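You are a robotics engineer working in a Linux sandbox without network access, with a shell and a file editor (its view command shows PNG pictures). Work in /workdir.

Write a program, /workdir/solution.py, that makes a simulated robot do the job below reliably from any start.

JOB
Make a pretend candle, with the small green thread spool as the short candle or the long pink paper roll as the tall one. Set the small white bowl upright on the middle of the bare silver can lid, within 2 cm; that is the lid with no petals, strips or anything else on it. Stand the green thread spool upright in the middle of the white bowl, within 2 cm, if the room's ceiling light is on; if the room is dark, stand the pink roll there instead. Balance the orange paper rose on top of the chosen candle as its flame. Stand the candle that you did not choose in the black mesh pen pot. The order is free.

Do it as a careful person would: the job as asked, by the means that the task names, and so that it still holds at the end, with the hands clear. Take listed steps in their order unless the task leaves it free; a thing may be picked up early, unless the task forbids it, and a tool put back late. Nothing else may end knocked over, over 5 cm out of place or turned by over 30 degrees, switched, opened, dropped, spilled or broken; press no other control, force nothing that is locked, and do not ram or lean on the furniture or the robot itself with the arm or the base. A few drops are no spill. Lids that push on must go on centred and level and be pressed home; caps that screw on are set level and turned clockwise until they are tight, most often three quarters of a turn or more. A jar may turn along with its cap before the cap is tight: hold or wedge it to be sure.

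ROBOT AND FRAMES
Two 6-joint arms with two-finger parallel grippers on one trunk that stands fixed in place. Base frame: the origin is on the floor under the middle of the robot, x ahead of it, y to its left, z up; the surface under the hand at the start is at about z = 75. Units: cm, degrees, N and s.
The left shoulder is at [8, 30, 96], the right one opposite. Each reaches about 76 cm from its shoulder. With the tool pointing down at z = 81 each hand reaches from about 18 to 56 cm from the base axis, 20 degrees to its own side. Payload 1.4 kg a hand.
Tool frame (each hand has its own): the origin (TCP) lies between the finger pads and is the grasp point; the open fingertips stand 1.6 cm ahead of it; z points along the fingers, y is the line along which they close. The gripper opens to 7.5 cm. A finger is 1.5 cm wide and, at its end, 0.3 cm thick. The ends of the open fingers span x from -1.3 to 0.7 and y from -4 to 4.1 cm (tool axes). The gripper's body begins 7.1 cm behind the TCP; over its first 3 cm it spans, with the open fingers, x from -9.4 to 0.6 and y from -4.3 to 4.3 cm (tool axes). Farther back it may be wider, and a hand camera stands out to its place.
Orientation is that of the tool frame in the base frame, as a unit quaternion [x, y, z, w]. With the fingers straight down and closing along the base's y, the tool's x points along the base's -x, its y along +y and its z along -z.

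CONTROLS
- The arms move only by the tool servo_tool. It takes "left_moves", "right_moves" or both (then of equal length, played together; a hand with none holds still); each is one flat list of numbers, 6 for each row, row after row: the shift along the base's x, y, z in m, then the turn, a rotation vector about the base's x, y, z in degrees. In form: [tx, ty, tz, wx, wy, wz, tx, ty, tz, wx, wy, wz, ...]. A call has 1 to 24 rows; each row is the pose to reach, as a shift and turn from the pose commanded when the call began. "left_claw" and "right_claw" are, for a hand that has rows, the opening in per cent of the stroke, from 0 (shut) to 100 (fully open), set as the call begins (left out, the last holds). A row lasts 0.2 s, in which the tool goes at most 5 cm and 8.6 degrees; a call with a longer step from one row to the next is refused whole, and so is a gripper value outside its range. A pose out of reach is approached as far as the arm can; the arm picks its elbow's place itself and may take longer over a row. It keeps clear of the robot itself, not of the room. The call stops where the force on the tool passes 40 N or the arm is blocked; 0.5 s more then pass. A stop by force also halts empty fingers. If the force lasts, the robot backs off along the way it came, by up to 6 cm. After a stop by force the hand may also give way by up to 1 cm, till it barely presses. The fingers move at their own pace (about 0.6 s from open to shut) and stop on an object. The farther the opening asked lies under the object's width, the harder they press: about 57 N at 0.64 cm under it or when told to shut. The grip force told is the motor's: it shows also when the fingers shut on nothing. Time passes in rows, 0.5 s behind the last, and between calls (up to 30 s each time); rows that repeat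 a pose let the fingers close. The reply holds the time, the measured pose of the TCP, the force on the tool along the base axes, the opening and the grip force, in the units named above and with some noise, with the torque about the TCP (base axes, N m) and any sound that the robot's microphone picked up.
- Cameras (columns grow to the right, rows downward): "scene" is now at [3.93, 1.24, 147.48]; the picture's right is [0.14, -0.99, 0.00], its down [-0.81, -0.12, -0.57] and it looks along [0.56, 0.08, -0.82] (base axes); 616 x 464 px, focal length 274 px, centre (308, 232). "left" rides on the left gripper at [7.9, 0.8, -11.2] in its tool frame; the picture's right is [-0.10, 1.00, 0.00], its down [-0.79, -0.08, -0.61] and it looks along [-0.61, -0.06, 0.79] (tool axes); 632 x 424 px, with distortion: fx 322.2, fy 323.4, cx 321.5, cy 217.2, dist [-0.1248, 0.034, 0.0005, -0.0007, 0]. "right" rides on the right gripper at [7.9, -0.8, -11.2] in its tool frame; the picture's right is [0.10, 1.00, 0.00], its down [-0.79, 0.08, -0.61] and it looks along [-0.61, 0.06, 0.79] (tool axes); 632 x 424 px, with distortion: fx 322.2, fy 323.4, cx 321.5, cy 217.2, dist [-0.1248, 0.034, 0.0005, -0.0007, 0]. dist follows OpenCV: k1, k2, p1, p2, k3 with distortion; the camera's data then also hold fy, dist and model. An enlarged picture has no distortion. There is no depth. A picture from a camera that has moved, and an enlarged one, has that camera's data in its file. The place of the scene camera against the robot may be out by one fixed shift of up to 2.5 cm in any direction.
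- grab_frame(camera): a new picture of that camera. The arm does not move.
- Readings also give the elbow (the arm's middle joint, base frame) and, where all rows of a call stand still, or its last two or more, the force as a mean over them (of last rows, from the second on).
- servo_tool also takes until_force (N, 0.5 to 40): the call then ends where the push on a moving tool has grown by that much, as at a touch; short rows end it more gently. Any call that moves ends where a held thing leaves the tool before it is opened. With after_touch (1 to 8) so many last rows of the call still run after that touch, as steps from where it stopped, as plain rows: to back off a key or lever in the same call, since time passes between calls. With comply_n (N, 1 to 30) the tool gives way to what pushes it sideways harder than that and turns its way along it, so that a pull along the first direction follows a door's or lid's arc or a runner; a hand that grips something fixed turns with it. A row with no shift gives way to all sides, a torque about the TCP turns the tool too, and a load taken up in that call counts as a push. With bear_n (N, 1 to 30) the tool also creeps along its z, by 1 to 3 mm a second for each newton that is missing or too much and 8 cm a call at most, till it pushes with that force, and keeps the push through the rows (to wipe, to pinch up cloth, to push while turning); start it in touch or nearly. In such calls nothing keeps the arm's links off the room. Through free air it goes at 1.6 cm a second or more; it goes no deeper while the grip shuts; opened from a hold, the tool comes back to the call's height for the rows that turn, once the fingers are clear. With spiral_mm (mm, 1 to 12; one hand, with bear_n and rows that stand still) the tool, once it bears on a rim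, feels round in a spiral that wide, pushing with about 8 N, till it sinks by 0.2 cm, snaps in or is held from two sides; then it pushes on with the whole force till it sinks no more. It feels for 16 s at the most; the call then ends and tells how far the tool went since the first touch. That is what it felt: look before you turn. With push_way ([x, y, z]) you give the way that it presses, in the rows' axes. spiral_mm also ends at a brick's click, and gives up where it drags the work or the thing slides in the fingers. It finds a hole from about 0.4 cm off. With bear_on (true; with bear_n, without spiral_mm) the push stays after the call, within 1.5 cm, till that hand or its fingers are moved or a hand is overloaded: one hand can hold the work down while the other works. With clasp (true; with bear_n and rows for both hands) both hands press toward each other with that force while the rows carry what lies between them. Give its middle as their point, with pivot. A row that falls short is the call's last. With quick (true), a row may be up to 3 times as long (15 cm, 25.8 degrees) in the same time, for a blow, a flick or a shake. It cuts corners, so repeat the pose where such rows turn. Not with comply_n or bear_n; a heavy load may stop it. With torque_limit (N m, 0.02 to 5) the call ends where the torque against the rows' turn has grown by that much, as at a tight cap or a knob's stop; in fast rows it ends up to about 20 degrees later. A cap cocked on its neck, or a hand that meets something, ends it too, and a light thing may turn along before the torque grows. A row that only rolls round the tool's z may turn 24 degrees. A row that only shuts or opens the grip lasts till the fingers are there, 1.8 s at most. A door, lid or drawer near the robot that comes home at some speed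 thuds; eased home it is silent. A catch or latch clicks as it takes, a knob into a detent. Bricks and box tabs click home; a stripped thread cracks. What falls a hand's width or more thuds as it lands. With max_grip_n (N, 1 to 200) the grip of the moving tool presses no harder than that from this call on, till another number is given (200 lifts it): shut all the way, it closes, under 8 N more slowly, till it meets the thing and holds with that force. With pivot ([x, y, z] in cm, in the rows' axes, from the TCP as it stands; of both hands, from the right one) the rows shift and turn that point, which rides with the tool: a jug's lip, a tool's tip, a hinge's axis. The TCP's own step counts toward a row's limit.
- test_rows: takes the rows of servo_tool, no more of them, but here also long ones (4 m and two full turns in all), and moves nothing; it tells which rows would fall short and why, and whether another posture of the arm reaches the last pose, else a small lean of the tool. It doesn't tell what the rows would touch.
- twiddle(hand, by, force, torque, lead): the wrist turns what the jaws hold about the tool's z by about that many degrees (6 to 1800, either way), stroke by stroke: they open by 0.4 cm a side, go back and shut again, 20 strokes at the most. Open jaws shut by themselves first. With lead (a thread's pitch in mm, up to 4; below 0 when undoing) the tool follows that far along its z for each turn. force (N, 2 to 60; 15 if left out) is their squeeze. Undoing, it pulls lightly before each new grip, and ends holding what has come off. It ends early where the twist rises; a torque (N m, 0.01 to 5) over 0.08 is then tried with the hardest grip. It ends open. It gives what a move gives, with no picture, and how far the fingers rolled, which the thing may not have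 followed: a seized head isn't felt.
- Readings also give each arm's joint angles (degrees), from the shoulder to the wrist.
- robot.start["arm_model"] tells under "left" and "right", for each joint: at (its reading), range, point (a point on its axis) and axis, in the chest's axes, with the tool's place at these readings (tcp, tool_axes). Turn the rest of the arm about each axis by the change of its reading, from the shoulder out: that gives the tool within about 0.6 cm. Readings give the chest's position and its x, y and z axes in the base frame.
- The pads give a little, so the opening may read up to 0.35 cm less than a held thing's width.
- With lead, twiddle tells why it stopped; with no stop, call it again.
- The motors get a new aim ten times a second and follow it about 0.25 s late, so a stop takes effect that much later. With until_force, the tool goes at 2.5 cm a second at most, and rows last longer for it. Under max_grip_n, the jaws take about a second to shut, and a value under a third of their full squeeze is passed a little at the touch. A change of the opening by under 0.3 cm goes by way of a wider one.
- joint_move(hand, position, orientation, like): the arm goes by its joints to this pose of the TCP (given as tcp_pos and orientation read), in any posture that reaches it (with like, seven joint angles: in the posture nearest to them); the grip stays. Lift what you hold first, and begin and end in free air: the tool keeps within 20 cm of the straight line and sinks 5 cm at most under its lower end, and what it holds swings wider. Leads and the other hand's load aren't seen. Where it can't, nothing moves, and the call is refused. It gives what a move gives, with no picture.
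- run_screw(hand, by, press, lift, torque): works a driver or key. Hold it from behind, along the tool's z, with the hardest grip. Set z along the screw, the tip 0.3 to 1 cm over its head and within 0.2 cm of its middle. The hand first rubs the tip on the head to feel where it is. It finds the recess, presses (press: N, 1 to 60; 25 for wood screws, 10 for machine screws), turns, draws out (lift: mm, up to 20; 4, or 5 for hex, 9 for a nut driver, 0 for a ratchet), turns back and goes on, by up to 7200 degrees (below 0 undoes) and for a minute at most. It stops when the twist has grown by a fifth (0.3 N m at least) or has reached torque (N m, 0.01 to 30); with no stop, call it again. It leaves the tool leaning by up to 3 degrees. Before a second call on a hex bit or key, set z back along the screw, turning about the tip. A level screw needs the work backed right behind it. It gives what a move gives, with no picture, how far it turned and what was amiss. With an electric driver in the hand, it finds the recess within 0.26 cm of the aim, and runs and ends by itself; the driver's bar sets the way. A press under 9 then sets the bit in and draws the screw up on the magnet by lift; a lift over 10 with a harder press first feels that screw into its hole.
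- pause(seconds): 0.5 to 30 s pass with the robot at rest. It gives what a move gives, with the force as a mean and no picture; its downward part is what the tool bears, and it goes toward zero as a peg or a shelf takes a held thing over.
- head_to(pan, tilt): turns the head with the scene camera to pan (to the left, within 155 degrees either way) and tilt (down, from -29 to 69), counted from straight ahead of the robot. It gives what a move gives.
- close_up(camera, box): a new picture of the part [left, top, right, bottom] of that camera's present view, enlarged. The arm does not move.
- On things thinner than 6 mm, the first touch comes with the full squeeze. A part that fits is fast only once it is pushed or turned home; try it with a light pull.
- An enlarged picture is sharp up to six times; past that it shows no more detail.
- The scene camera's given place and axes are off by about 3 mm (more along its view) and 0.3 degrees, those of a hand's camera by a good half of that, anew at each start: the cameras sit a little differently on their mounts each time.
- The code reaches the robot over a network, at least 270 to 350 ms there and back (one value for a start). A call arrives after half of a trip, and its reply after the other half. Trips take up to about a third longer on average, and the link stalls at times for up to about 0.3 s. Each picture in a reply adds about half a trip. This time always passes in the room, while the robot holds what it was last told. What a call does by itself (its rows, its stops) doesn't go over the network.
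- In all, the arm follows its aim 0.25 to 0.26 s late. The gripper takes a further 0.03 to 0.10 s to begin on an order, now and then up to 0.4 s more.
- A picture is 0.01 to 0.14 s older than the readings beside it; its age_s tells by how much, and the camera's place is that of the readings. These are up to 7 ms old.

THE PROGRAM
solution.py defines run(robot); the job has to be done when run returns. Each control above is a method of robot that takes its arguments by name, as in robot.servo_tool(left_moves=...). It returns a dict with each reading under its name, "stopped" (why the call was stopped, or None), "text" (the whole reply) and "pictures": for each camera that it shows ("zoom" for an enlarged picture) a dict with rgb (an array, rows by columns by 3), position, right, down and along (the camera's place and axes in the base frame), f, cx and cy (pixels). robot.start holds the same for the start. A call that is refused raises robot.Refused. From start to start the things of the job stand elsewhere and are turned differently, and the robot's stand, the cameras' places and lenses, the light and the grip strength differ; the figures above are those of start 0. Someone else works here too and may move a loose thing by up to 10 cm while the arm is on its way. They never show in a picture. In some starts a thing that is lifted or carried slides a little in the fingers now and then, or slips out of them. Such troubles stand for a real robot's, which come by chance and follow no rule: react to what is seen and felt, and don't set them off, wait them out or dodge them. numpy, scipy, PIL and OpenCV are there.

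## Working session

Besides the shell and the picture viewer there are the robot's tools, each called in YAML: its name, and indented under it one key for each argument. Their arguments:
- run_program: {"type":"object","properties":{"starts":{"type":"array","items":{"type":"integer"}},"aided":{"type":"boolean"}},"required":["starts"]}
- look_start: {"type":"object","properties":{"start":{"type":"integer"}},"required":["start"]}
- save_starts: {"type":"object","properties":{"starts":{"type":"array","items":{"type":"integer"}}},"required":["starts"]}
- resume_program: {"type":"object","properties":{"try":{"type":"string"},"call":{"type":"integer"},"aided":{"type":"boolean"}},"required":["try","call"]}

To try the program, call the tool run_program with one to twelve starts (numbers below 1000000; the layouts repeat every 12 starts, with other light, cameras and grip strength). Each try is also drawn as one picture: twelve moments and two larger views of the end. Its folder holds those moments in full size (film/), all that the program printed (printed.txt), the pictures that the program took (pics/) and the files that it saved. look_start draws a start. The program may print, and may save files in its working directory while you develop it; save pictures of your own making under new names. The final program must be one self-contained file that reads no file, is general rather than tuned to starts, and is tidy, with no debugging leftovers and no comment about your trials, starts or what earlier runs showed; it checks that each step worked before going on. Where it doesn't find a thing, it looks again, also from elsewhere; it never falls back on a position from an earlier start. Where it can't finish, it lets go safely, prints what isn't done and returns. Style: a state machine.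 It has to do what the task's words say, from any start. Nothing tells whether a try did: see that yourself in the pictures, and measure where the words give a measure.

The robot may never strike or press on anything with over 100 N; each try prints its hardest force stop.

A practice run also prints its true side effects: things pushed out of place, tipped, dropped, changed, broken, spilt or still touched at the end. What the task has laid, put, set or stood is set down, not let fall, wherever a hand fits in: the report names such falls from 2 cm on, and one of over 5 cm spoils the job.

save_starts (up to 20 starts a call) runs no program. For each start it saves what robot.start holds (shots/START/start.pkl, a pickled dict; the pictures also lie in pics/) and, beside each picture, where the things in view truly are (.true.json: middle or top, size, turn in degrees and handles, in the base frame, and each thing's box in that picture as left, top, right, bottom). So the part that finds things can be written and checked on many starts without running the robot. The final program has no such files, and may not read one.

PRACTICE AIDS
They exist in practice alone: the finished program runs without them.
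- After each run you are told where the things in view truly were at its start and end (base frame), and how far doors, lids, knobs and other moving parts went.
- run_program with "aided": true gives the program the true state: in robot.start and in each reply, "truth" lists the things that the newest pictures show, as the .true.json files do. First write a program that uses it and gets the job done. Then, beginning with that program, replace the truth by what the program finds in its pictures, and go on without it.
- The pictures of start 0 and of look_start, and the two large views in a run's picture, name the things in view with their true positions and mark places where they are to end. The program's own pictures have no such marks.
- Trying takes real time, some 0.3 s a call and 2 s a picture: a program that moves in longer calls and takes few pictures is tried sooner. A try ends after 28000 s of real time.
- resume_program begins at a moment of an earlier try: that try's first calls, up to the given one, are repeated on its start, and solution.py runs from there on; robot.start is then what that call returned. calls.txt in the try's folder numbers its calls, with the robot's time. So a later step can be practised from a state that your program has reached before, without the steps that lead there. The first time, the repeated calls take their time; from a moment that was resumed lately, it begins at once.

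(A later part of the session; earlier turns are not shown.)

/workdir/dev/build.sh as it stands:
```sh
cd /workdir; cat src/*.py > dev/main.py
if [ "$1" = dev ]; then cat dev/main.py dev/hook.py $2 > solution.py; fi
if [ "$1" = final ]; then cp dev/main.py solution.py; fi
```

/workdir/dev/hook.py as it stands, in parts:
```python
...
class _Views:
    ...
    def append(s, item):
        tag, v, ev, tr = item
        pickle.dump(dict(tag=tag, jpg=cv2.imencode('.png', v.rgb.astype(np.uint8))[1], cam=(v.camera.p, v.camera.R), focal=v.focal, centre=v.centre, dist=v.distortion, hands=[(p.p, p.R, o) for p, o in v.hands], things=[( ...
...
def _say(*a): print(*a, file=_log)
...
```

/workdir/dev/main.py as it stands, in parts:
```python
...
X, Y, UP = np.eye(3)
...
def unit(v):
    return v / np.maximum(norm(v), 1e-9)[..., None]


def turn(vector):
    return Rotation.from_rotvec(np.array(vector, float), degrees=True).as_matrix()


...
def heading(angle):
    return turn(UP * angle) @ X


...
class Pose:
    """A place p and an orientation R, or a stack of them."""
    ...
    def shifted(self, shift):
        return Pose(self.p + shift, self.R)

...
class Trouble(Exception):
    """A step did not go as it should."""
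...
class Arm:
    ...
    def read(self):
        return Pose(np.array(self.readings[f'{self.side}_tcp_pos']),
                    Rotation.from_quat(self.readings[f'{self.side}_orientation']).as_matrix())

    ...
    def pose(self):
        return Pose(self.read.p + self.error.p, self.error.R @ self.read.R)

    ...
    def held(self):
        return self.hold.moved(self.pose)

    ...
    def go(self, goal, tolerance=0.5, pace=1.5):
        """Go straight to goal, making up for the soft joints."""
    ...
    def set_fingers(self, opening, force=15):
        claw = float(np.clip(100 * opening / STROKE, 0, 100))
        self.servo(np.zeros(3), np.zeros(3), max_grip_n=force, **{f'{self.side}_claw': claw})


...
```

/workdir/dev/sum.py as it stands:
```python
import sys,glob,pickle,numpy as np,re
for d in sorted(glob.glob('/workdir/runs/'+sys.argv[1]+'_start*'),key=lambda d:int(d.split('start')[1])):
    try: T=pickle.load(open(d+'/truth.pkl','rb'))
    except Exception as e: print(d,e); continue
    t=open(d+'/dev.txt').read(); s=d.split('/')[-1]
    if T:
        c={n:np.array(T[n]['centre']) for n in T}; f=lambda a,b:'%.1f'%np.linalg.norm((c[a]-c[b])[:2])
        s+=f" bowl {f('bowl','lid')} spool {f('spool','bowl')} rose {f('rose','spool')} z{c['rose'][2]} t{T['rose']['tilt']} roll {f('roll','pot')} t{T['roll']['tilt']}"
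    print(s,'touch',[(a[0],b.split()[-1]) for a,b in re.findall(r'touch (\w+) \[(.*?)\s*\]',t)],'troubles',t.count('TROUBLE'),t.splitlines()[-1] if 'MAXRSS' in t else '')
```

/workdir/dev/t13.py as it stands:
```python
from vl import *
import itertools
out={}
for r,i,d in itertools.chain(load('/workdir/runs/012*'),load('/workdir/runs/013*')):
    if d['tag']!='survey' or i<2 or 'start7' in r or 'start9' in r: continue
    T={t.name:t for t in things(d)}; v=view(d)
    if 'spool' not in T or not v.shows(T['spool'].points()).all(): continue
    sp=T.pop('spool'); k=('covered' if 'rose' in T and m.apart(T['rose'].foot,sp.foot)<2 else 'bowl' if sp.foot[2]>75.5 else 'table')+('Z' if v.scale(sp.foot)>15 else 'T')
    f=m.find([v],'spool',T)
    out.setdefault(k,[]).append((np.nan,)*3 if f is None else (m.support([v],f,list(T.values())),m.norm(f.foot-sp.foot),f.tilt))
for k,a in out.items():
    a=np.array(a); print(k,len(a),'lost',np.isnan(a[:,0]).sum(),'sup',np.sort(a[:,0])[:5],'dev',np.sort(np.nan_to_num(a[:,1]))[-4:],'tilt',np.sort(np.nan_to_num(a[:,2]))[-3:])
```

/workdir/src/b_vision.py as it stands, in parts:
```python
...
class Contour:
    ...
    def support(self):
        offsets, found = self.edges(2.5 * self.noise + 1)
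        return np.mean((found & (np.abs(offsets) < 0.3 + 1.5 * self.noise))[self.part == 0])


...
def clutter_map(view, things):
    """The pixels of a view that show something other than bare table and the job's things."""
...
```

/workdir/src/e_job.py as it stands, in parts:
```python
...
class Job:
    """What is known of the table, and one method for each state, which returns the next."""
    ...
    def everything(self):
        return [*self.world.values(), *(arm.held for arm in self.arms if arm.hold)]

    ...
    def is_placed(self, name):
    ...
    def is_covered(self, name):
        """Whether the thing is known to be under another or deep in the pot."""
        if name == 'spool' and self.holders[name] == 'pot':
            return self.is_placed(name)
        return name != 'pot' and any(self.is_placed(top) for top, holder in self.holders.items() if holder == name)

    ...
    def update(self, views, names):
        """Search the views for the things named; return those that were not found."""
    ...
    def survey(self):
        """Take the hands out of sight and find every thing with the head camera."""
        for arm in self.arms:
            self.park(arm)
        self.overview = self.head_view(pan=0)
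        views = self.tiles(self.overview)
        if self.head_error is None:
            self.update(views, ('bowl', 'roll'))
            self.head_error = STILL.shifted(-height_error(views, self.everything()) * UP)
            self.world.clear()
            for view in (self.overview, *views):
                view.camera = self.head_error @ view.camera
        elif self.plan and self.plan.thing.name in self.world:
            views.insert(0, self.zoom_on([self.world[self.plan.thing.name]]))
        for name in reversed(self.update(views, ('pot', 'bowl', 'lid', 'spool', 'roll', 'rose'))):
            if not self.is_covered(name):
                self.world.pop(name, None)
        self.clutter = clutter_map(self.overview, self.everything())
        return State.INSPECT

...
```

View /tmp/m.png

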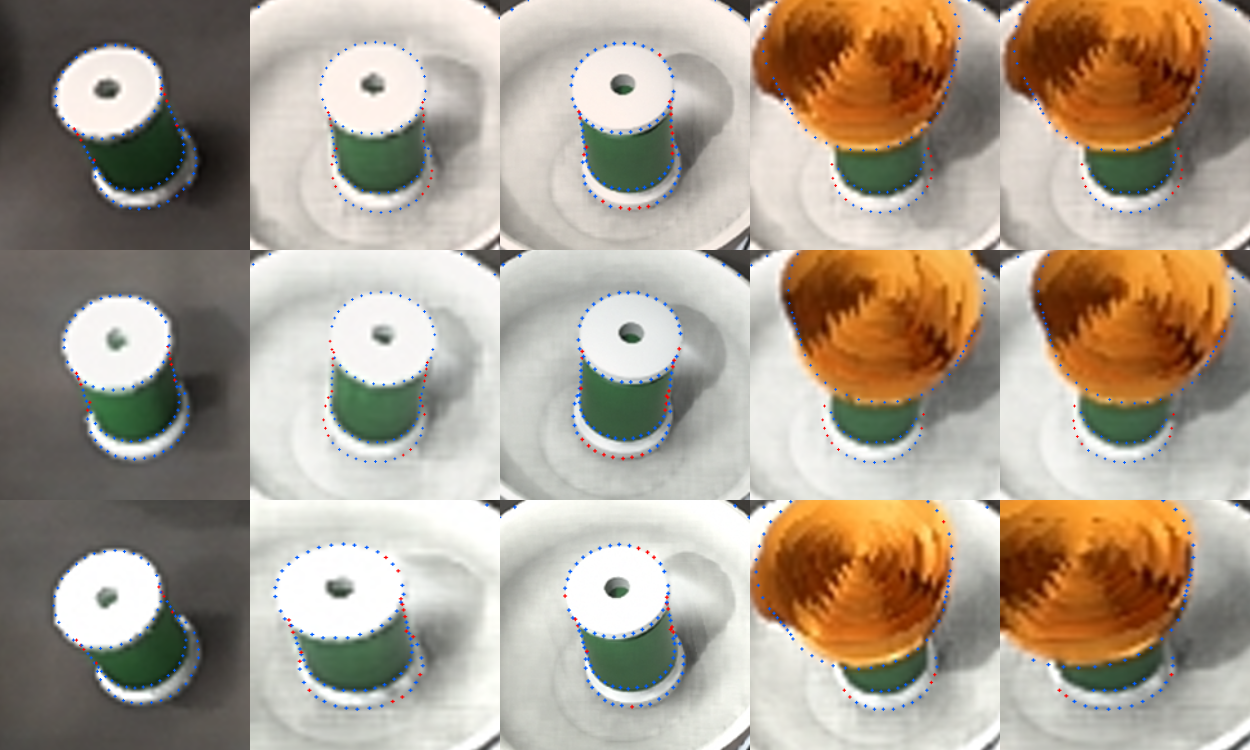

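```bash
cd /workdir; python3 - <<'E'
def sub(p, pairs):
    s=open(p).read()
    for a,b in pairs:
        assert s.count(a)==1,(p,a,s.count(a))
        s=s.replace(a,b)
    open(p,'w').write(s)
sub('src/b_vision.py',[("        return np.mean((found & (np.abs(offsets) < 0.3 + 1.5 * self.noise))[self.part == 0])",
"        close = found & (np.abs(offsets) < 0.3 + 1.5 * self.noise)\n        return max(close.mean(), close[self.part == 0].mean())")])
s=open('src/e_job.py').read()
a=s[s.index("        for name in reversed(self.update("):s.index("        self.clutter = clutter_map(self.overview, self.everything())")]
sub('src/e_job.py',[(a,'''        for name in ('pot', 'bowl', 'lid', 'rose', 'spool', 'roll'):
            under_rose = name == self.holders['rose'] and self.is_placed('rose')
            if not under_rose and self.update(views, [name]) and not self.is_covered(name):
                self.world.pop(name, None)
''')])
E
sh dev/build.sh dev; python3 dev/t13.py
cat > dev/fault.py <<'E'

# ---- practice faults: which one depends on the start number (taken from the working directory)
import os
_start = int(os.getcwd().rsplit('start', 1)[1])
_KINDS = ['spool@table', 'spool@bowl', 'rose@edge', 'roll@air', 'bowl@air', 'rose@off', 'roll@bowl', 'spool@far', 'bowl@off', 'rose@high']
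_kind = _KINDS[_start // 1000 % 10]; _done = []
print('FAULT', _kind)
def _drop(job, shift=(0, 0, 0), rot=(0, 0, 0)):
    arm = job.arm; _done.append(1)
    arm.go(Pose(arm.pose.p + shift, turn(rot) @ arm.pose.R), 0.5)
    arm.set_fingers(arm.opening + 2); _say('  FAULT drop'); raise Trouble('injected drop')
_carry, _setdown = Job.carry, Job.set_down
def _c(self):
    n = self.arm.hold.name; y = self.arm.pose.R[:, 1]
    if not _done:
        if (n, _kind) == ('spool', 'spool@table'): _drop(self, (0, 0, -2), y * 48)
        if (n, _kind) == ('spool', 'spool@far'): _drop(self, (0, 0, 3), y * 40)
        if (n, _kind) == ('bowl', 'bowl@air'): _drop(self, (0, 0, 3), y * 15)
        if (n, _kind) == ('rose', 'rose@high'): _drop(self, (0, 0, 4), y * 25)
        if (n, _kind) == ('roll', 'roll@air'): _drop(self, (0, 0, 8), y * 25)
        if (n, _kind) == ('roll', 'roll@bowl'):
            d = (self.world['bowl'].foot - self.arm.held.middle) * (1, 1, 0); ax = self.arm.held.axis
            self.arm.go(self.arm.pose.shifted(3 * UP)); _drop(self, d - unit(d) * 4.5 + (0, 0, 0))
    return _carry(self)
def _s(self):
    n = self.arm.hold.name; y = self.arm.pose.R[:, 1]
    if not _done:
        if (n, _kind) == ('spool', 'spool@bowl'): _drop(self, (0, 0, 1.5), y * 42)
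        if (n, _kind) == ('rose', 'rose@edge'): _drop(self, heading(_start * 77) * 2.3 - UP)
        if (n, _kind) == ('rose', 'rose@off'): _drop(self, heading(_start * 77) * 3.6)
        if (n, _kind) == ('bowl', 'bowl@off'): _drop(self, heading(_start * 77) * 3.5 - UP)
    return _setdown(self)
Job.carry, Job.set_down = _c, _s
E
sh dev/build.sh dev dev/fault.py
```

```text
tableT 22 lost 0 sup [0.83 0.85 0.85 0.85 0.87] dev [0.02 0.03 0.04 0.07] tilt [0. 0. 0.]
bowlT 19 lost 0 sup [0.65 0.65 0.68 0.69 0.71] dev [0.09 0.1  0.1  0.11] tilt [0. 0. 0.]
bowlZ 10 lost 0 sup [0.71 0.72 0.74 0.74 0.74] dev [0.04 0.05 0.06 0.06] tilt [0. 0. 0.]
coveredT 40 lost 21 sup [0.64 0.67 0.69 0.77 1.  ] dev [2.67 2.68 2.7  3.07] tilt [90. 90. 90.]
coveredZ 10 lost 4 sup [0.74 0.96 1.   1.   1.  ] dev [0.1  0.1  0.13 0.17] tilt [0. 0. 0.]
tableZ 1 lost 0 sup [0.93] dev [0.04] tilt [0.]
```

run_program:
  starts: [10000,11001,12002,13003,14004,15005]
  aided: true

```text
start 10000: the program ran to its end; ended at 358 s after 221 calls; force stops 0; side effects: none; picture: runs/014_start10000/film.png
truly, at the start (base frame, cm): bowl middle [44.4, 28.9, 76.9], turned 146.0 degrees; bare can lid middle [47.4, 14.2, 75.1], turned 102.0 degrees; thread spool middle [28.4, 11.4, 77.1], turned 156.0 degrees; bead bowl top [44.4, 28.9, 75.7], turned 146.0 degrees; paper rose middle [48.1, -3.8, 76.2], turned -116.0 degrees; paper roll middle [32.8, -5.7, 76.1], turned 33.0 degrees; pen pot middle [43.1, -23.0, 79.9], turned 17.0 degrees; water bowl middle [39.0, 56.0, 77.8], turned -90.0 degrees; paper sheet middle [67.0, -27.0, 75.1]; glue gun middle [72.1, 40.4, 83.8], turned 10.0 degrees; battery pack middle [70.0, 40.0, 76.1], turned 10.0 degrees; sponge middle [57.5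, 60.0, 76.6]; paper scrap middle [72.4, 15.0, 79.0]; paper sheet middle [68.3, -9.9, 75.0]; wiping cloth middle [74.9, 20.3, 75.1]; can lid with two petals middle [76.0, -16.9, 79.1], turned -90.0 degrees
truly, at the end (base frame, cm): bowl middle [48.5, 13.8, 77.0], turned 98.0 degrees; bare can lid middle [47.4, 14.2, 75.1], turned 102.0 degrees; thread spool middle [49.6, 13.1, 78.0], turned -135.0 degrees; bead bowl top [48.5, 13.8, 75.9], turned 98.0 degrees; paper rose middle [49.7, 13.2, 81.3], turned -116.0 degrees; paper roll middle [44.4, -23.5, 85.6], turned 24.0 degrees; pen pot middle [43.1, -23.0, 79.9], turned 17.0 degrees; water bowl middle [39.0, 56.0, 77.8], turned -90.0 degrees; sponge middle [57.5, 60.0, 76.6]
truly, parts that move: hot glue stick slides from 0 (shut) to 44 (open) mm: 0 at the start, 0 to 0 on the way, 0 at the end; glue gun switch slides from 0 (shut) to 12 (open) mm: 0 at the start, 0 to 0 on the way, 0 at the end; glue gun trigger slides from 0 (shut) to 10 (open) mm: -0 at the start, -0 to -0 on the way, -0 at the end
FAULT spool@table
The room is lit, so the spool is the candle.
Moving the bowl to the lid with the left hand.
Trouble while in AIM: the lid is not where it was
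Moving the spool to the bowl with the left hand.
Trouble while in CARRY: injected drop
Moving the spool to the bowl with the left hand.
Moving the rose to the spool with the left hand.
Moving the roll to the pot with the right hand.
The candle is made and the spare one stands in the pen pot.

start 11001: the program ran to its end; ended at 401 s after 252 calls; force stops 0; side effects: none; picture: runs/014_start11001/film.png
truly, at the start (base frame, cm): bowl middle [46.5, 16.2, 76.9], turned -21.0 degrees; bare can lid middle [35.6, 1.4, 75.1], turned 127.0 degrees; thread spool middle [26.5, 16.8, 77.1], turned -121.0 degrees; bead bowl top [46.5, 16.2, 75.7], turned -21.0 degrees; paper rose middle [49.3, -5.5, 76.2], turned 56.0 degrees; paper roll middle [36.7, -25.6, 76.1], turned -47.0 degrees; pen pot middle [45.1, -43.1, 79.9], turned -116.0 degrees; hot glue stick middle [63.1, 33.8, 88.4], slid to 0.0 (shut 0.0, open 4.4); water bowl middle [39.0, 51.0, 77.8], turned -90.0 degrees; paper sheet middle [67.0, -32.0, 75.1]; glue gun middle [72.1, 35.4, 83.8], turned 10.0 degrees; sponge middle [57.5, 55.0, 76.6]; battery pack middle [70.0, 35.0, 76.1], turned 10.0 degrees; paper sheet middle [68.3, -14.9, 75.0]; can lid with two petals middle [76.0, -21.9, 79.1], turned -90.0 degrees; paper scrap middle [72.4, 10.0, 79.0]
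truly, at the end (base frame, cm): bowl middle [36.1, 1.5, 77.0], turned -47.0 degrees; bare can lid middle [35.6, 1.4, 75.1], turned 127.0 degrees; thread spool middle [36.5, 1.8, 78.0], turned -155.0 degrees; bead bowl top [36.1, 1.5, 75.9], turned -47.0 degrees; paper rose middle [36.4, 1.6, 81.3], turned 65.0 degrees; paper roll middle [46.1, -43.7, 85.6], turned 78.0 degrees; pen pot middle [45.1, -43.1, 79.9], turned -116.0 degrees; water bowl middle [39.0, 51.0, 77.8], turned -90.0 degrees; hot glue stick middle [63.1, 33.8, 88.4], slid to 0.0 (shut 0.0, open 4.4); sponge middle [57.5, 55.0, 76.6]
truly, parts that move: hot glue stick slides from 0 (shut) to 44 (open) mm: 0 at the start, 0 to 0 on the way, 0 at the end; glue gun switch slides from 0 (shut) to 12 (open) mm: 0 at the start, 0 to 0 on the way, 0 at the end; glue gun trigger slides from 0 (shut) to 10 (open) mm: -0 at the start, -0 to -0 on the way, -0 at the end
FAULT spool@bowl
The room is lit, so the spool is the candle.
Moving the bowl to the lid with the left hand.
Moving the spool to the bowl with the right hand.
Trouble while in SET_DOWN: the right hand did not get to its place
Moving the spool to the bowl with the right hand.
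Moving the rose to the spool with the right hand.
Moving the roll to the pot with the right hand.
The candle is made and the spare one stands in the pen pot.

start 12002: the program ran to its end; ended at 657 s after 376 calls; force stops 0; side effects: none; picture: runs/014_start12002/film.png
truly, at the start (base frame, cm): bowl middle [54.5, 8.5, 76.9], turned 9.0 degrees; bare can lid middle [49.1, -4.3, 75.1], turned 26.0 degrees; thread spool middle [44.6, 15.0, 77.1], turned -62.0 degrees; bead bowl top [54.5, 8.5, 75.7], turned 9.0 degrees; paper rose middle [48.5, -19.8, 76.2], turned -83.0 degrees; paper roll middle [32.2, -6.0, 76.1], turned 80.0 degrees; pen pot middle [45.2, -37.1, 79.9], turned 23.0 degrees; water bowl middle [44.0, 51.0, 77.8], turned -90.0 degrees; hot glue stick middle [68.1, 33.8, 88.4], slid to 0.0 (shut 0.0, open 4.4); paper sheet middle [72.0, -32.0, 75.1]; glue gun middle [77.1, 35.4, 83.8], turned 10.0 degrees; sponge middle [62.5, 55.0, 76.6]; battery pack middle [75.0, 35.0, 76.1], turned 10.0 degrees; paper sheet middle [73.3, -14.9, 75.0]; can lid with two petals middle [81.0, -21.9, 79.1], turned -90.0 degrees; paper scrap middle [77.4, 10.0, 79.0]
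truly, at the end (base frame, cm): bowl middle [49.3, -4.6, 77.0], turned -9.0 degrees; bare can lid middle [49.1, -4.3, 75.1], turned 26.0 degrees; thread spool middle [49.7, -4.7, 78.0], turned -73.0 degrees; bead bowl top [49.3, -4.6, 75.9], turned -9.0 degrees; paper rose middle [53.0, -2.7, 80.1], turned -101.0 degrees; paper roll middle [44.7, -36.6, 85.6], turned 17.0 degrees; pen pot middle [45.2, -37.1, 79.9], turned 23.0 degrees; water bowl middle [44.0, 51.0, 77.8], turned -90.0 degrees; sponge middle [62.5, 55.0, 76.6]; hot glue stick middle [68.1, 33.8, 88.4], slid to 0.0 (shut 0.0, open 4.4)
truly, parts that move: hot glue stick slides from 0 (shut) to 44 (open) mm: 0 at the start, 0 to 0 on the way, 0 at the end; glue gun switch slides from 0 (shut) to 12 (open) mm: 0 at the start, 0 to 0 on the way, 0 at the end
FAULT rose@edge
The room is lit, so the spool is the candle.
Moving the bowl to the lid with the left hand.
Moving the spool to the bowl with the left hand.
Moving the rose to the spool with the right hand.
Trouble while in SET_DOWN: injected drop
Moving the rose to the spool with the right hand.
Trouble while in APPROACH: the rose is not where it was
Taking a closer look at the rose.
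Trouble while in INSPECT: no hand gets near the rose
Moving the rose to the spool with the right hand.
Trouble while in GRASP: the rose is not in the fingers
Moving the rose to the spool with the right hand.
Trouble while in APPROACH: the rose is not where it was
Taking a closer look at the rose.
Trouble while in INSPECT: no hand gets near the rose
Moving the rose to the spool with the right hand.
Trouble while in APPROACH: the rose is not where it was
Taking a closer look at the rose.
Trouble while in INSPECT: no hand gets near the rose
Moving the rose to the spool with the right hand.
Trouble while in APPROACH: the rose is not where it was
Taking a closer look at the rose.
Trouble while in INSPECT: no hand gets near the rose
Moving the rose to the spool with the right hand.
Trouble while in GRASP: the rose is not in the fingers
Moving the rose to the spool with the right hand.
Trouble while in APPROACH: the rose is not where it was
Taking a closer look at the rose.
Trouble while in INSPECT: no hand gets near the rose
Moving the roll to the pot with the right hand.
Not done: the rose is not on or in the spool.

start 13003: the program ran to its end; ended at 328 s after 201 calls; force stops 0; side effects: none; picture: runs/014_start13003/film.png
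truly, at the start (base frame, cm): bowl middle [51.2, 8.4, 76.9], turned 164.0 degrees; bare can lid middle [35.0, -3.2, 75.1], turned 97.0 degrees; thread spool middle [38.9, 10.3, 77.1], turned -50.0 degrees; bead bowl top [51.2, 8.4, 75.7], turned 164.0 degrees; paper rose middle [45.6, -7.3, 76.2], turned -64.0 degrees; paper roll middle [34.6, -23.0, 76.1], turned -162.0 degrees; pen pot middle [44.3, -41.2, 79.9], turned -160.0 degrees; hot glue stick middle [63.1, 33.8, 88.4], slid to 0.0 (shut 0.0, open 4.4); water bowl middle [39.0, 51.0, 77.8], turned -90.0 degrees; paper sheet middle [67.0, -32.0, 75.1]; glue gun middle [72.1, 35.4, 83.8], turned 10.0 degrees; sponge middle [57.5, 55.0, 76.6]; battery pack middle [70.0, 35.0, 76.1], turned 10.0 degrees; paper sheet middle [68.3, -14.9, 75.0]; can lid with two petals middle [76.0, -21.9, 79.1], turned -90.0 degrees; paper scrap middle [72.4, 10.0, 79.0]
truly, at the end (base frame, cm): bowl middle [35.5, -3.7, 77.0], turned 120.0 degrees; bare can lid middle [35.0, -3.2, 75.1], turned 97.0 degrees; thread spool middle [35.9, -3.5, 78.0], turned -29.0 degrees; bead bowl top [35.5, -3.7, 75.9], turned 120.0 degrees; paper rose middle [35.9, -3.6, 81.3], turned -93.0 degrees; paper roll middle [41.9, -40.9, 84.9], turned -15.0 degrees; pen pot middle [44.3, -41.2, 79.9], turned -160.0 degrees; water bowl middle [39.0, 51.0, 77.8], turned -90.0 degrees; sponge middle [57.5, 55.0, 76.6]
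truly, parts that move: hot glue stick slides from 0 (shut) to 44 (open) mm: 0 at the start, 0 to 0 on the way, 0 at the end; glue gun switch slides from 0 (shut) to 12 (open) mm: 0 at the start, 0 to 0 on the way, 0 at the end
FAULT roll@air
The room is lit, so the spool is the candle.
Moving the bowl to the lid with the left hand.
Moving the spool to the bowl with the right hand.
Moving the rose to the spool with the left hand.
Moving the roll to the pot with the right hand.
Trouble while in CARRY: the right hand did not get to its place
The candle is made and the spare one stands in the pen pot.

start 14004: the program ran to its end; ended at 335 s after 204 calls; force stops 0; side effects: none; picture: runs/014_start14004/film.png
truly, at the start (base frame, cm): bowl middle [44.2, 21.2, 76.9], turned -67.0 degrees; bare can lid middle [49.7, 6.2, 75.1], turned 176.0 degrees; thread spool middle [37.5, 8.9, 77.1], turned 36.0 degrees; bead bowl top [44.2, 21.2, 75.7], turned -67.0 degrees; paper rose middle [55.6, -3.0, 76.2], turned -34.0 degrees; paper roll middle [41.4, -7.6, 76.1], turned 39.0 degrees; pen pot middle [50.8, -26.4, 79.9], turned -47.0 degrees; water bowl middle [44.0, 56.0, 77.8], turned -90.0 degrees; paper sheet middle [72.0, -27.0, 75.1]; glue gun middle [77.1, 40.4, 83.8], turned 10.0 degrees; battery pack middle [75.0, 40.0, 76.1], turned 10.0 degrees; sponge middle [62.5, 60.0, 76.6]; paper sheet middle [73.3, -9.9, 75.0]; paper scrap middle [77.4, 15.0, 79.0]; wiping cloth middle [79.9, 20.3, 75.1]; paper scrap middle [79.2, 12.5, 79.0]
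truly, at the end (base frame, cm): bowl middle [49.7, 6.2, 77.0], turned -69.0 degrees; bare can lid middle [49.7, 6.2, 75.1], turned 176.0 degrees; thread spool middle [50.0, 6.2, 78.0], turned 51.0 degrees; bead bowl top [49.7, 6.2, 75.9], turned -69.0 degrees; paper rose middle [50.0, 6.3, 81.3], turned -13.0 degrees; paper roll middle [51.4, -26.7, 85.6], turned 157.0 degrees; pen pot middle [50.8, -26.5, 79.9], turned -46.0 degrees; water bowl middle [44.0, 56.0, 77.8], turned -90.0 degrees; hot glue stick middle [68.1, 38.8, 88.4], slid to 0.0 (shut 0.0, open 4.4)
truly, parts that move: hot glue stick slides from 0 (shut) to 44 (open) mm: 0 at the start, 0 to 0 on the way, 0 at the end; glue gun trigger slides from 0 (shut) to 10 (open) mm: -0 at the start, -0 to -0 on the way, -0 at the end
FAULT bowl@air
The room is lit, so the spool is the candle.
Moving the bowl to the lid with the left hand.
Trouble while in CARRY: injected drop
Moving the bowl to the lid with the left hand.
Moving the spool to the bowl with the right hand.
Moving the rose to the spool with the left hand.
Moving the roll to the pot with the left hand.
The candle is made and the spare one stands in the pen pot.

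start 15005: the program ran to its end; ended at 447 s after 274 calls; force stops 0; side effects: none; picture: runs/014_start15005/film.png
truly, at the start (base frame, cm): bowl middle [39.5, 27.9, 76.9], turned -24.0 degrees; bare can lid middle [48.3, 7.7, 75.1], turned 164.0 degrees; thread spool middle [27.4, 22.7, 77.1], turned 7.0 degrees; bead bowl top [39.5, 27.9, 75.7], turned -24.0 degrees; paper rose middle [50.8, -7.8, 76.2], turned 101.0 degrees; paper roll middle [35.8, -16.5, 76.1], turned 99.0 degrees; pen pot middle [45.4, -21.9, 79.9], turned 62.0 degrees; water bowl middle [39.0, 56.0, 77.8], turned -90.0 degrees; paper sheet middle [67.0, -27.0, 75.1]; glue gun middle [72.1, 40.4, 83.8], turned 10.0 degrees; battery pack middle [70.0, 40.0, 76.1], turned 10.0 degrees; sponge middle [57.5, 60.0, 76.6]; paper sheet middle [68.3, -9.9, 75.0]; paper scrap middle [72.4, 15.0, 79.0]; wiping cloth middle [74.9, 20.3, 75.1]; can lid with two petals middle [76.0, -16.9, 79.1], turned -90.0 degrees
truly, at the end (base frame, cm): bowl middle [48.4, 7.8, 77.0], turned -59.0 degrees; bare can lid middle [48.3, 7.7, 75.1], turned 164.0 degrees; thread spool middle [48.7, 7.8, 78.0], turned -22.0 degrees; bead bowl top [48.4, 7.8, 75.9], turned -59.0 degrees; paper rose middle [48.5, 7.8, 81.3], turned 149.0 degrees; paper roll middle [45.6, -21.9, 85.6], turned 21.0 degrees; pen pot middle [45.4, -21.9, 79.9], turned 62.0 degrees; water bowl middle [39.0, 56.0, 77.8], turned -90.0 degrees; hot glue stick middle [63.1, 38.8, 88.4], slid to 0.0 (shut 0.0, open 4.4); sponge middle [57.5, 60.0, 76.6]
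truly, parts that move: hot glue stick slides from 0 (shut) to 44 (open) mm: 0 at the start, 0 to 0 on the way, 0 at the end; glue gun switch slides from 0 (shut) to 12 (open) mm: 0 at the start, 0 to 0 on the way, 0 at the end
FAULT rose@off
The room is lit, so the spool is the candle.
Moving the bowl to the lid with the left hand.
Moving the spool to the bowl with the right hand.
Moving the rose to the spool with the right hand.
Trouble while in SET_DOWN: injected drop
Taking a closer look at the rose.
Moving the rose to a free spot with the left hand.
Moving the rose to the spool with the left hand.
Moving the roll to the pot with the right hand.
The candle is made and the spare one stands in the pen pot.
```

```bash
cd /workdir; python3 dev/sum.py 014; grep -v '^    #' runs/014_start10000/dev.txt | cut -c1-200 | sed -n '5,85p'
```

```text
014_start10000 bowl 1.2 spool 1.3 rose 0.1 z81.3 t0 roll 1.4 t90 touch [('T', '0.34'), ('T', '0.5'), ('F', '-0.09'), ('T', '1.4')] troubles 1 MAXRSS MB 187 cpu 53
014_start11001 bowl 0.5 spool 0.5 rose 0.2 z81.3 t0 roll 1.2 t90 touch [('T', '0.33'), ('T', '0.95'), ('T', '-0.01'), ('F', '-0.09'), ('T', '1.21')] troubles 0 MAXRSS MB 188 cpu 55
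014_start12002 bowl 0.4 spool 0.4 rose 3.9 z80.1 t3 roll 0.7 t90 touch [('T', '0.'), ('T', '-0.04'), ('T', '0.57')] troubles 12 MAXRSS MB 188 cpu 136
014_start13003 bowl 0.7 spool 0.4 rose 0.1 z81.3 t0 roll 2.4 t117 touch [('T', '0.12'), ('T', '-0.04'), ('T', '0.1'), ('T', '0.82')] troubles 0 MAXRSS MB 187 cpu 46
014_start14004 bowl 0.0 spool 0.3 rose 0.1 z81.3 t0 roll 0.6 t90 touch [('F', '-0.05'), ('F', '-0.08'), ('F', '-0.11'), ('T', '1.43')] troubles 0 MAXRSS MB 187 cpu 48
014_start15005 bowl 0.1 spool 0.3 rose 0.2 z81.3 t0 roll 0.2 t90 touch [('F', '-0.22'), ('T', '-0.01'), ('F', '-0.12'), ('F', '-0.11'), ('T', '-0.3')] troubles 0 MAXRSS MB 188 cpu 64
  update 6 lost [] missing ['spool', 'rose', 'roll'] pot[-2.1   0.75  0.  ]t0/0 bowl[-1.56  0.88 -0.05]t0/0 lid[-1.67  0.88 -0.  ]t0/0
  update 8 lost [] missing ['spool', 'roll'] pot[-2.1   0.75  0.  ]t0/0 bowl[-1.56  0.88 -0.05]t0/0 lid[-1.67  0.88 -0.  ]t0/0 rose[-1.81  0.65  0.  ]t0/0
  update 10 lost [] missing ['roll'] pot[-2.1   0.75  0.  ]t0/0 bowl[-1.56  0.88 -0.05]t0/0 lid[-1.67  0.88 -0.  ]t0/0 rose[-1.81  0.65  0.  ]t0/0 spool[-1.64  0.9   0.05]t0/0
  update 12 lost [] missing [] pot[-2.1   0.75  0.  ]t0/0 bowl[-1.56  0.88 -0.05]t0/0 lid[-1.67  0.88 -0.  ]t0/0 rose[-1.81  0.65  0.  ]t0/0 spool[-1.64  0.9   0.05]t0/0 roll[-1.73  0.92  0.  ]t90/0
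INSPECT #6 t=8.6
DECIDE #6 t=8.6
  plan bowl lid left [45.73 15.08 77.  ] [0. 0. 1.] pick [42.04 25.25 78.1 ] [ 0.22  0.22 -0.95]
APPROACH #6 t=8.6
  update 14 lost [] missing [] pot[-2.1   0.75  0.  ]t0/0 bowl[-1.56  0.88 -0.05]t0/0 lid[-1.67  0.88 -0.  ]t0/0 rose[-1.81  0.65  0.  ]t0/0 spool[-1.64  0.9   0.05]t0/0 roll[-1.73  0.92  0.  ]t90/0
  look 15 err [-1.54  1.29 -0.2 ] [ 1.4  1.4 -4.5] {'bowl': 1.0, 'lid': 1.0, 'rose': 0.84}
  confirm True bowl[-1.56  0.89 -0.05]t0/0 
  look 16 err [-1.49  1.27 -0.13] [ 1.7  1.9 -4.4] {'bowl': 0.97, 'lid': 0.94, 'rose': 1.0}
  confirm True bowl[-1.54  0.9  -0.05]t0/0 
GRASP #14 t=28.2
  look 17 err [-1.46  0.92 -0.33] [ 2.   2.1 -4.6] {'lid': 0.93, 'bowl': 0.0}
  load [0.26 3.72 2.54] [-0.21  0.31 -0.93] bowl[-1.62  0.63  0.01]t4/4 1.0
CARRY #19 t=35.5
AIM #21 t=40.5
  look 18 err [-1.25  1.36 -0.4 ] [ 2.3  1.  -4.6] {'lid': 1.0, 'roll': 1.0, 'bowl': 0.65}
  load [0.4  3.78 2.49] [-0.21  0.32 -0.92] bowl[-1.9   0.9   0.05]t2/1 1.0
  confirm True lid[-1.67  0.87  0.  ]t0/0 
  look 19 err [-1.22  1.41 -0.34] [ 2.1  0.8 -4.6] {'lid': 0.85, 'roll': 1.0, 'bowl': 0.96}
  load [0.3  3.75 2.53] [-0.21  0.32 -0.92] bowl[-1.84  0.92 -0.04]t1/1 1.0
  confirm False lid[-1.67  0.87  0.  ]t0/0 
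  TROUBLE aim the lid is not where it was
RECOVER #24 t=43.0
  update 20 lost [] missing [] pot[-2.1   0.75  0.  ]t0/0 lid[-1.67  0.87  0.  ]t0/0 rose[-1.81  0.65  0.  ]t0/0 spool[-1.64  0.9   0.05]t0/0 roll[-1.73  0.92  0.  ]t90/0
  look 22 err [-1.26  1.43 -0.42] [ 2.1  1.  -4.7] {'lid': 1.0, 'roll': 1.0, 'bowl': 1.0}
  update 23 lost [] missing [] pot[-2.1   0.75  0.  ]t0/0 lid[-1.68  0.86  0.  ]t0/0 rose[-1.86  0.74  0.  ]t0/0 spool[-1.64  0.9   0.05]t0/0 roll[-1.7   0.93  0.  ]t90/0
CARRY #30 t=47.6
AIM #31 t=54.8
  look 26 err [-1.26  1.43 -0.43] [ 2.2  0.8 -4.4] {'lid': 1.0, 'roll': 1.0, 'bowl': 1.0}
  load [0.32 3.75 2.55] [-0.21  0.33 -0.92] bowl[-1.8   0.91 -0.06]t1/1 1.0
  confirm True lid[-1.68  0.86  0.  ]t0/0 
  look 27 err [-1.55  0.99 -0.13] [ 4.1  0.5 -2.7] {'lid': 0.84, 'roll': 1.0, 'bowl': 1.0}
  load [0.34 3.76 2.56] [-0.21  0.33 -0.92] bowl[-2.21  0.58  0.27]t2/1 1.0
  confirm True lid[-1.66  0.89 -0.  ]t0/0 
SET_DOWN #37 t=61.7
  touch True [ 0.14 -0.    0.34]
RELEASE #44 t=69.1
  look 28 err [-1.36  0.95 -0.5 ] [ 3.8  1.6 -3.1] {'lid': 0.85, 'roll': 1.0, 'bowl': 0.78}
  confirm True bowl[-2.02  0.77 -0.  ]t0/0 
SURVEY #48 t=74.8
  update 29 lost [] missing [] pot[-2.1   0.75  0.  ]t0/0 lid[-1.66  0.89 -0.  ]t0/0 rose[-1.86  0.74  0.  ]t0/0 spool[-1.64  0.9   0.05]t0/0 roll[-1.7   0.93  0.  ]t90/0 bowl[-2.02  0.77 -0.  ]t0/0
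  update 32 lost [] missing [] pot[-2.1   0.75  0.  ]t0/0 lid[-1.66  0.89 -0.  ]t0/0 rose[-1.86  0.74  0.  ]t0/0 spool[-1.64  0.9   0.05]t0/0 roll[-1.7   0.93  0.  ]t90/0 bowl[-1.65  0.86 -0.  ]t0/0
  update 35 lost [] missing [] pot[-2.1   0.75  0.  ]t0/0 lid[-1.64  0.9  -0.  ]t0/0 rose[-1.86  0.74  0.  ]t0/0 spool[-1.64  0.9   0.05]t0/0 roll[-1.7   0.93  0.  ]t90/0 bowl[-1.65  0.86 -0.  ]t0/0
  update 38 lost [] missing [] pot[-2.1   0.75  0.  ]t0/0 lid[-1.64  0.9  -0.  ]t0/0 rose[-1.78  0.61  0.  ]t0/0 spool[-1.64  0.9   0.05]t0/0 roll[-1.7   0.93  0.  ]t90/0 bowl[-1.65  0.86 -0.  ]t0/0
  update 41 lost [] missing [] pot[-2.1   0.75  0.  ]t0/0 lid[-1.64  0.9  -0.  ]t0/0 rose[-1.78  0.61  0.  ]t0/0 spool[-1.64  0.9   0.05]t0/0 roll[-1.7   0.93  0.  ]t90/0 bowl[-1.65  0.86 -0.  ]t0/0
  update 44 lost [] missing [] pot[-2.1   0.75  0.  ]t0/0 lid[-1.64  0.9  -0.  ]t0/0 rose[-1.78  0.61  0.  ]t0/0 spool[-1.64  0.9   0.05]t0/0 roll[-1.73  0.92  0.  ]t90/0 bowl[-1.65  0.86 -0.  ]t0/0
INSPECT #55 t=84.2
DECIDE #55 t=84.2
  plan spool bowl left [46.45 14.96 78.  ] [0. 0. 1.] pick [26.76 12.3  78.1 ] [ 0.09 -0.49 -0.87]
APPROACH #55 t=84.2
  update 47 lost [] missing [] pot[-2.1   0.75  0.  ]t0/0 lid[-1.64  0.9  -0.  ]t0/0 rose[-1.78  0.61  0.  ]t0/0 spool[-1.64  0.9   0.05]t0/0 roll[-1.73  0.92  0.  ]t90/0 bowl[-1.65  0.86 -0.  ]t0/0
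  look 48 err [-1.22  1.07 -0.38] [ 2.4 -1.1 -3.4] {'lid': 0.81, 'rose': 0.6, 'spool': 0.97, 'roll': 0.81, 'bowl': 1.0}
  confirm True spool[-1.66  0.93  0.05]t0/0 
  look 49 err [-1.22  1.16 -0.43] [ 2.2 -1.1 -3.3] {'lid': 1.0, 'rose': 0.67, 'spool': 0.97, 'roll': 0.91, 'bowl': 1.0}
  confirm True spool[-1.67  0.96  0.05]t0/0 
GRASP #69 t=112.2
  look 50 err [-1.31  1.5  -0.61] [ 1.5 -1.8 -3.9] {'lid': 1.0, 'rose': 0.83, 'roll': 0.77, 'bowl': 1.0, 'spool': 1.0}
  load [0.31 0.04 0.74] [-0.47  0.01 -0.88] spool[-1.81  1.36 -0.13]t2/1 1.0
  FAULT drop
RECOVER #76 t=124.4
SURVEY #79 t=131.2
  update 51 lost [] missing ['spool'] pot[-2.1   0.75  0.  ]t0/0 lid[-1.64  0.9  -0.  ]t0/0 rose[-1.78  0.61  0.  ]t0/0 roll[-1.73  0.92  0.  ]t90/0 bowl[-1.65  0.86 -0.  ]t0/0
  update 53 lost [] missing ['spool'] pot[-2.1   0.75  0.  ]t0/0 lid[-1.64  0.9  -0.  ]t0/0 rose[-1.78  0.61  0.  ]t0/0 roll[-1.73  0.92  0.  ]t90/0 bowl[-1.64  0.87 -0.  ]t0/0
  update 55 lost [] missing ['spool'] pot[-2.1   0.75  0.  ]t0/0 lid[-1.64  0.9  -0.  ]t0/0 rose[-1.78  0.61  0.  ]t0/0 roll[-1.73  0.92  0.  ]t90/0 bowl[-1.64  0.87 -0.  ]t0/0
  update 57 lost [] missing ['spool'] pot[-2.1   0.75  0.  ]t0/0 lid[-1.64  0.9  -0.  ]t0/0 rose[-1.8   0.62  0.  ]t0/0 roll[-1.73  0.92  0.  ]t90/0 bowl[-1.64  0.87 -0.  ]t0/0
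  update 59 lost [] missing [] pot[-2.1   0.75  0.  ]t0/0 lid[-1.64  0.9  -0.  ]t0/0 rose[-1.8   0.62  0.  ]t0/0 roll[-1.73  0.92  0.  ]t90/0 bowl[-1.64  0.87 -0.  ]t0/0 spool[-1.72  0.99  0.  ]t90/90
  update 61 lost [] missing [] pot[-2.1   0.75  0.  ]t0/0 lid[-1.64  0.9  -0.  ]t0/0 rose[-1.8   0.62  0.  ]t0/0 roll[-1.72  0.92  0.  ]t90/0 bowl[-1.64  0.87 -0.  ]t0/0 spool[-1.72  0.99  0.  ]t90/90
INSPECT #86 t=140.6
DECIDE #86 t=140.6
  plan spool bowl left [46.46 14.97 78.  ] [0. 0. 1.] pick [27.38 11.09 77.34] [-0.11  0.49 -0.87]
APPROACH #86 t=140.6
  update 63 lost [] missing [] pot[-2.1   0.75  0.  ]t0/0 lid[-1.64  0.9  -0.  ]t0/0 rose[-1.8   0.62  0.  ]t0/0 roll[-1.72  0.92  0.  ]t90/0 bowl[-1.64  0.87 -0.  ]t0/0 spool[-1.72  0.99  0.  ]t90/90
  look 64 err [-1.38  1.04 -0.67] [ 1.5 -0.6 -4.7] {'lid': 1.0, 'rose': 1.0, 'spool': 0.99}
  confirm True spool[-1.74  1.   -0.  ]t90/90 
  look 65 err [-1.22  1.04 -0.54] [ 1.7 -0.2 -4.5] {'lid': 0.88, 'rose': 1.0, 'spool': 0.98}
  confirm True spool[-1.74  1.   -0.  ]t90/90 
GRASP #95 t=160.7
  look 66 err [-1.2   0.99 -0.52] [ 1.8  0.  -4.4] {'lid': 0.92, 'rose': 1.0, 'spool': 0.53}
```

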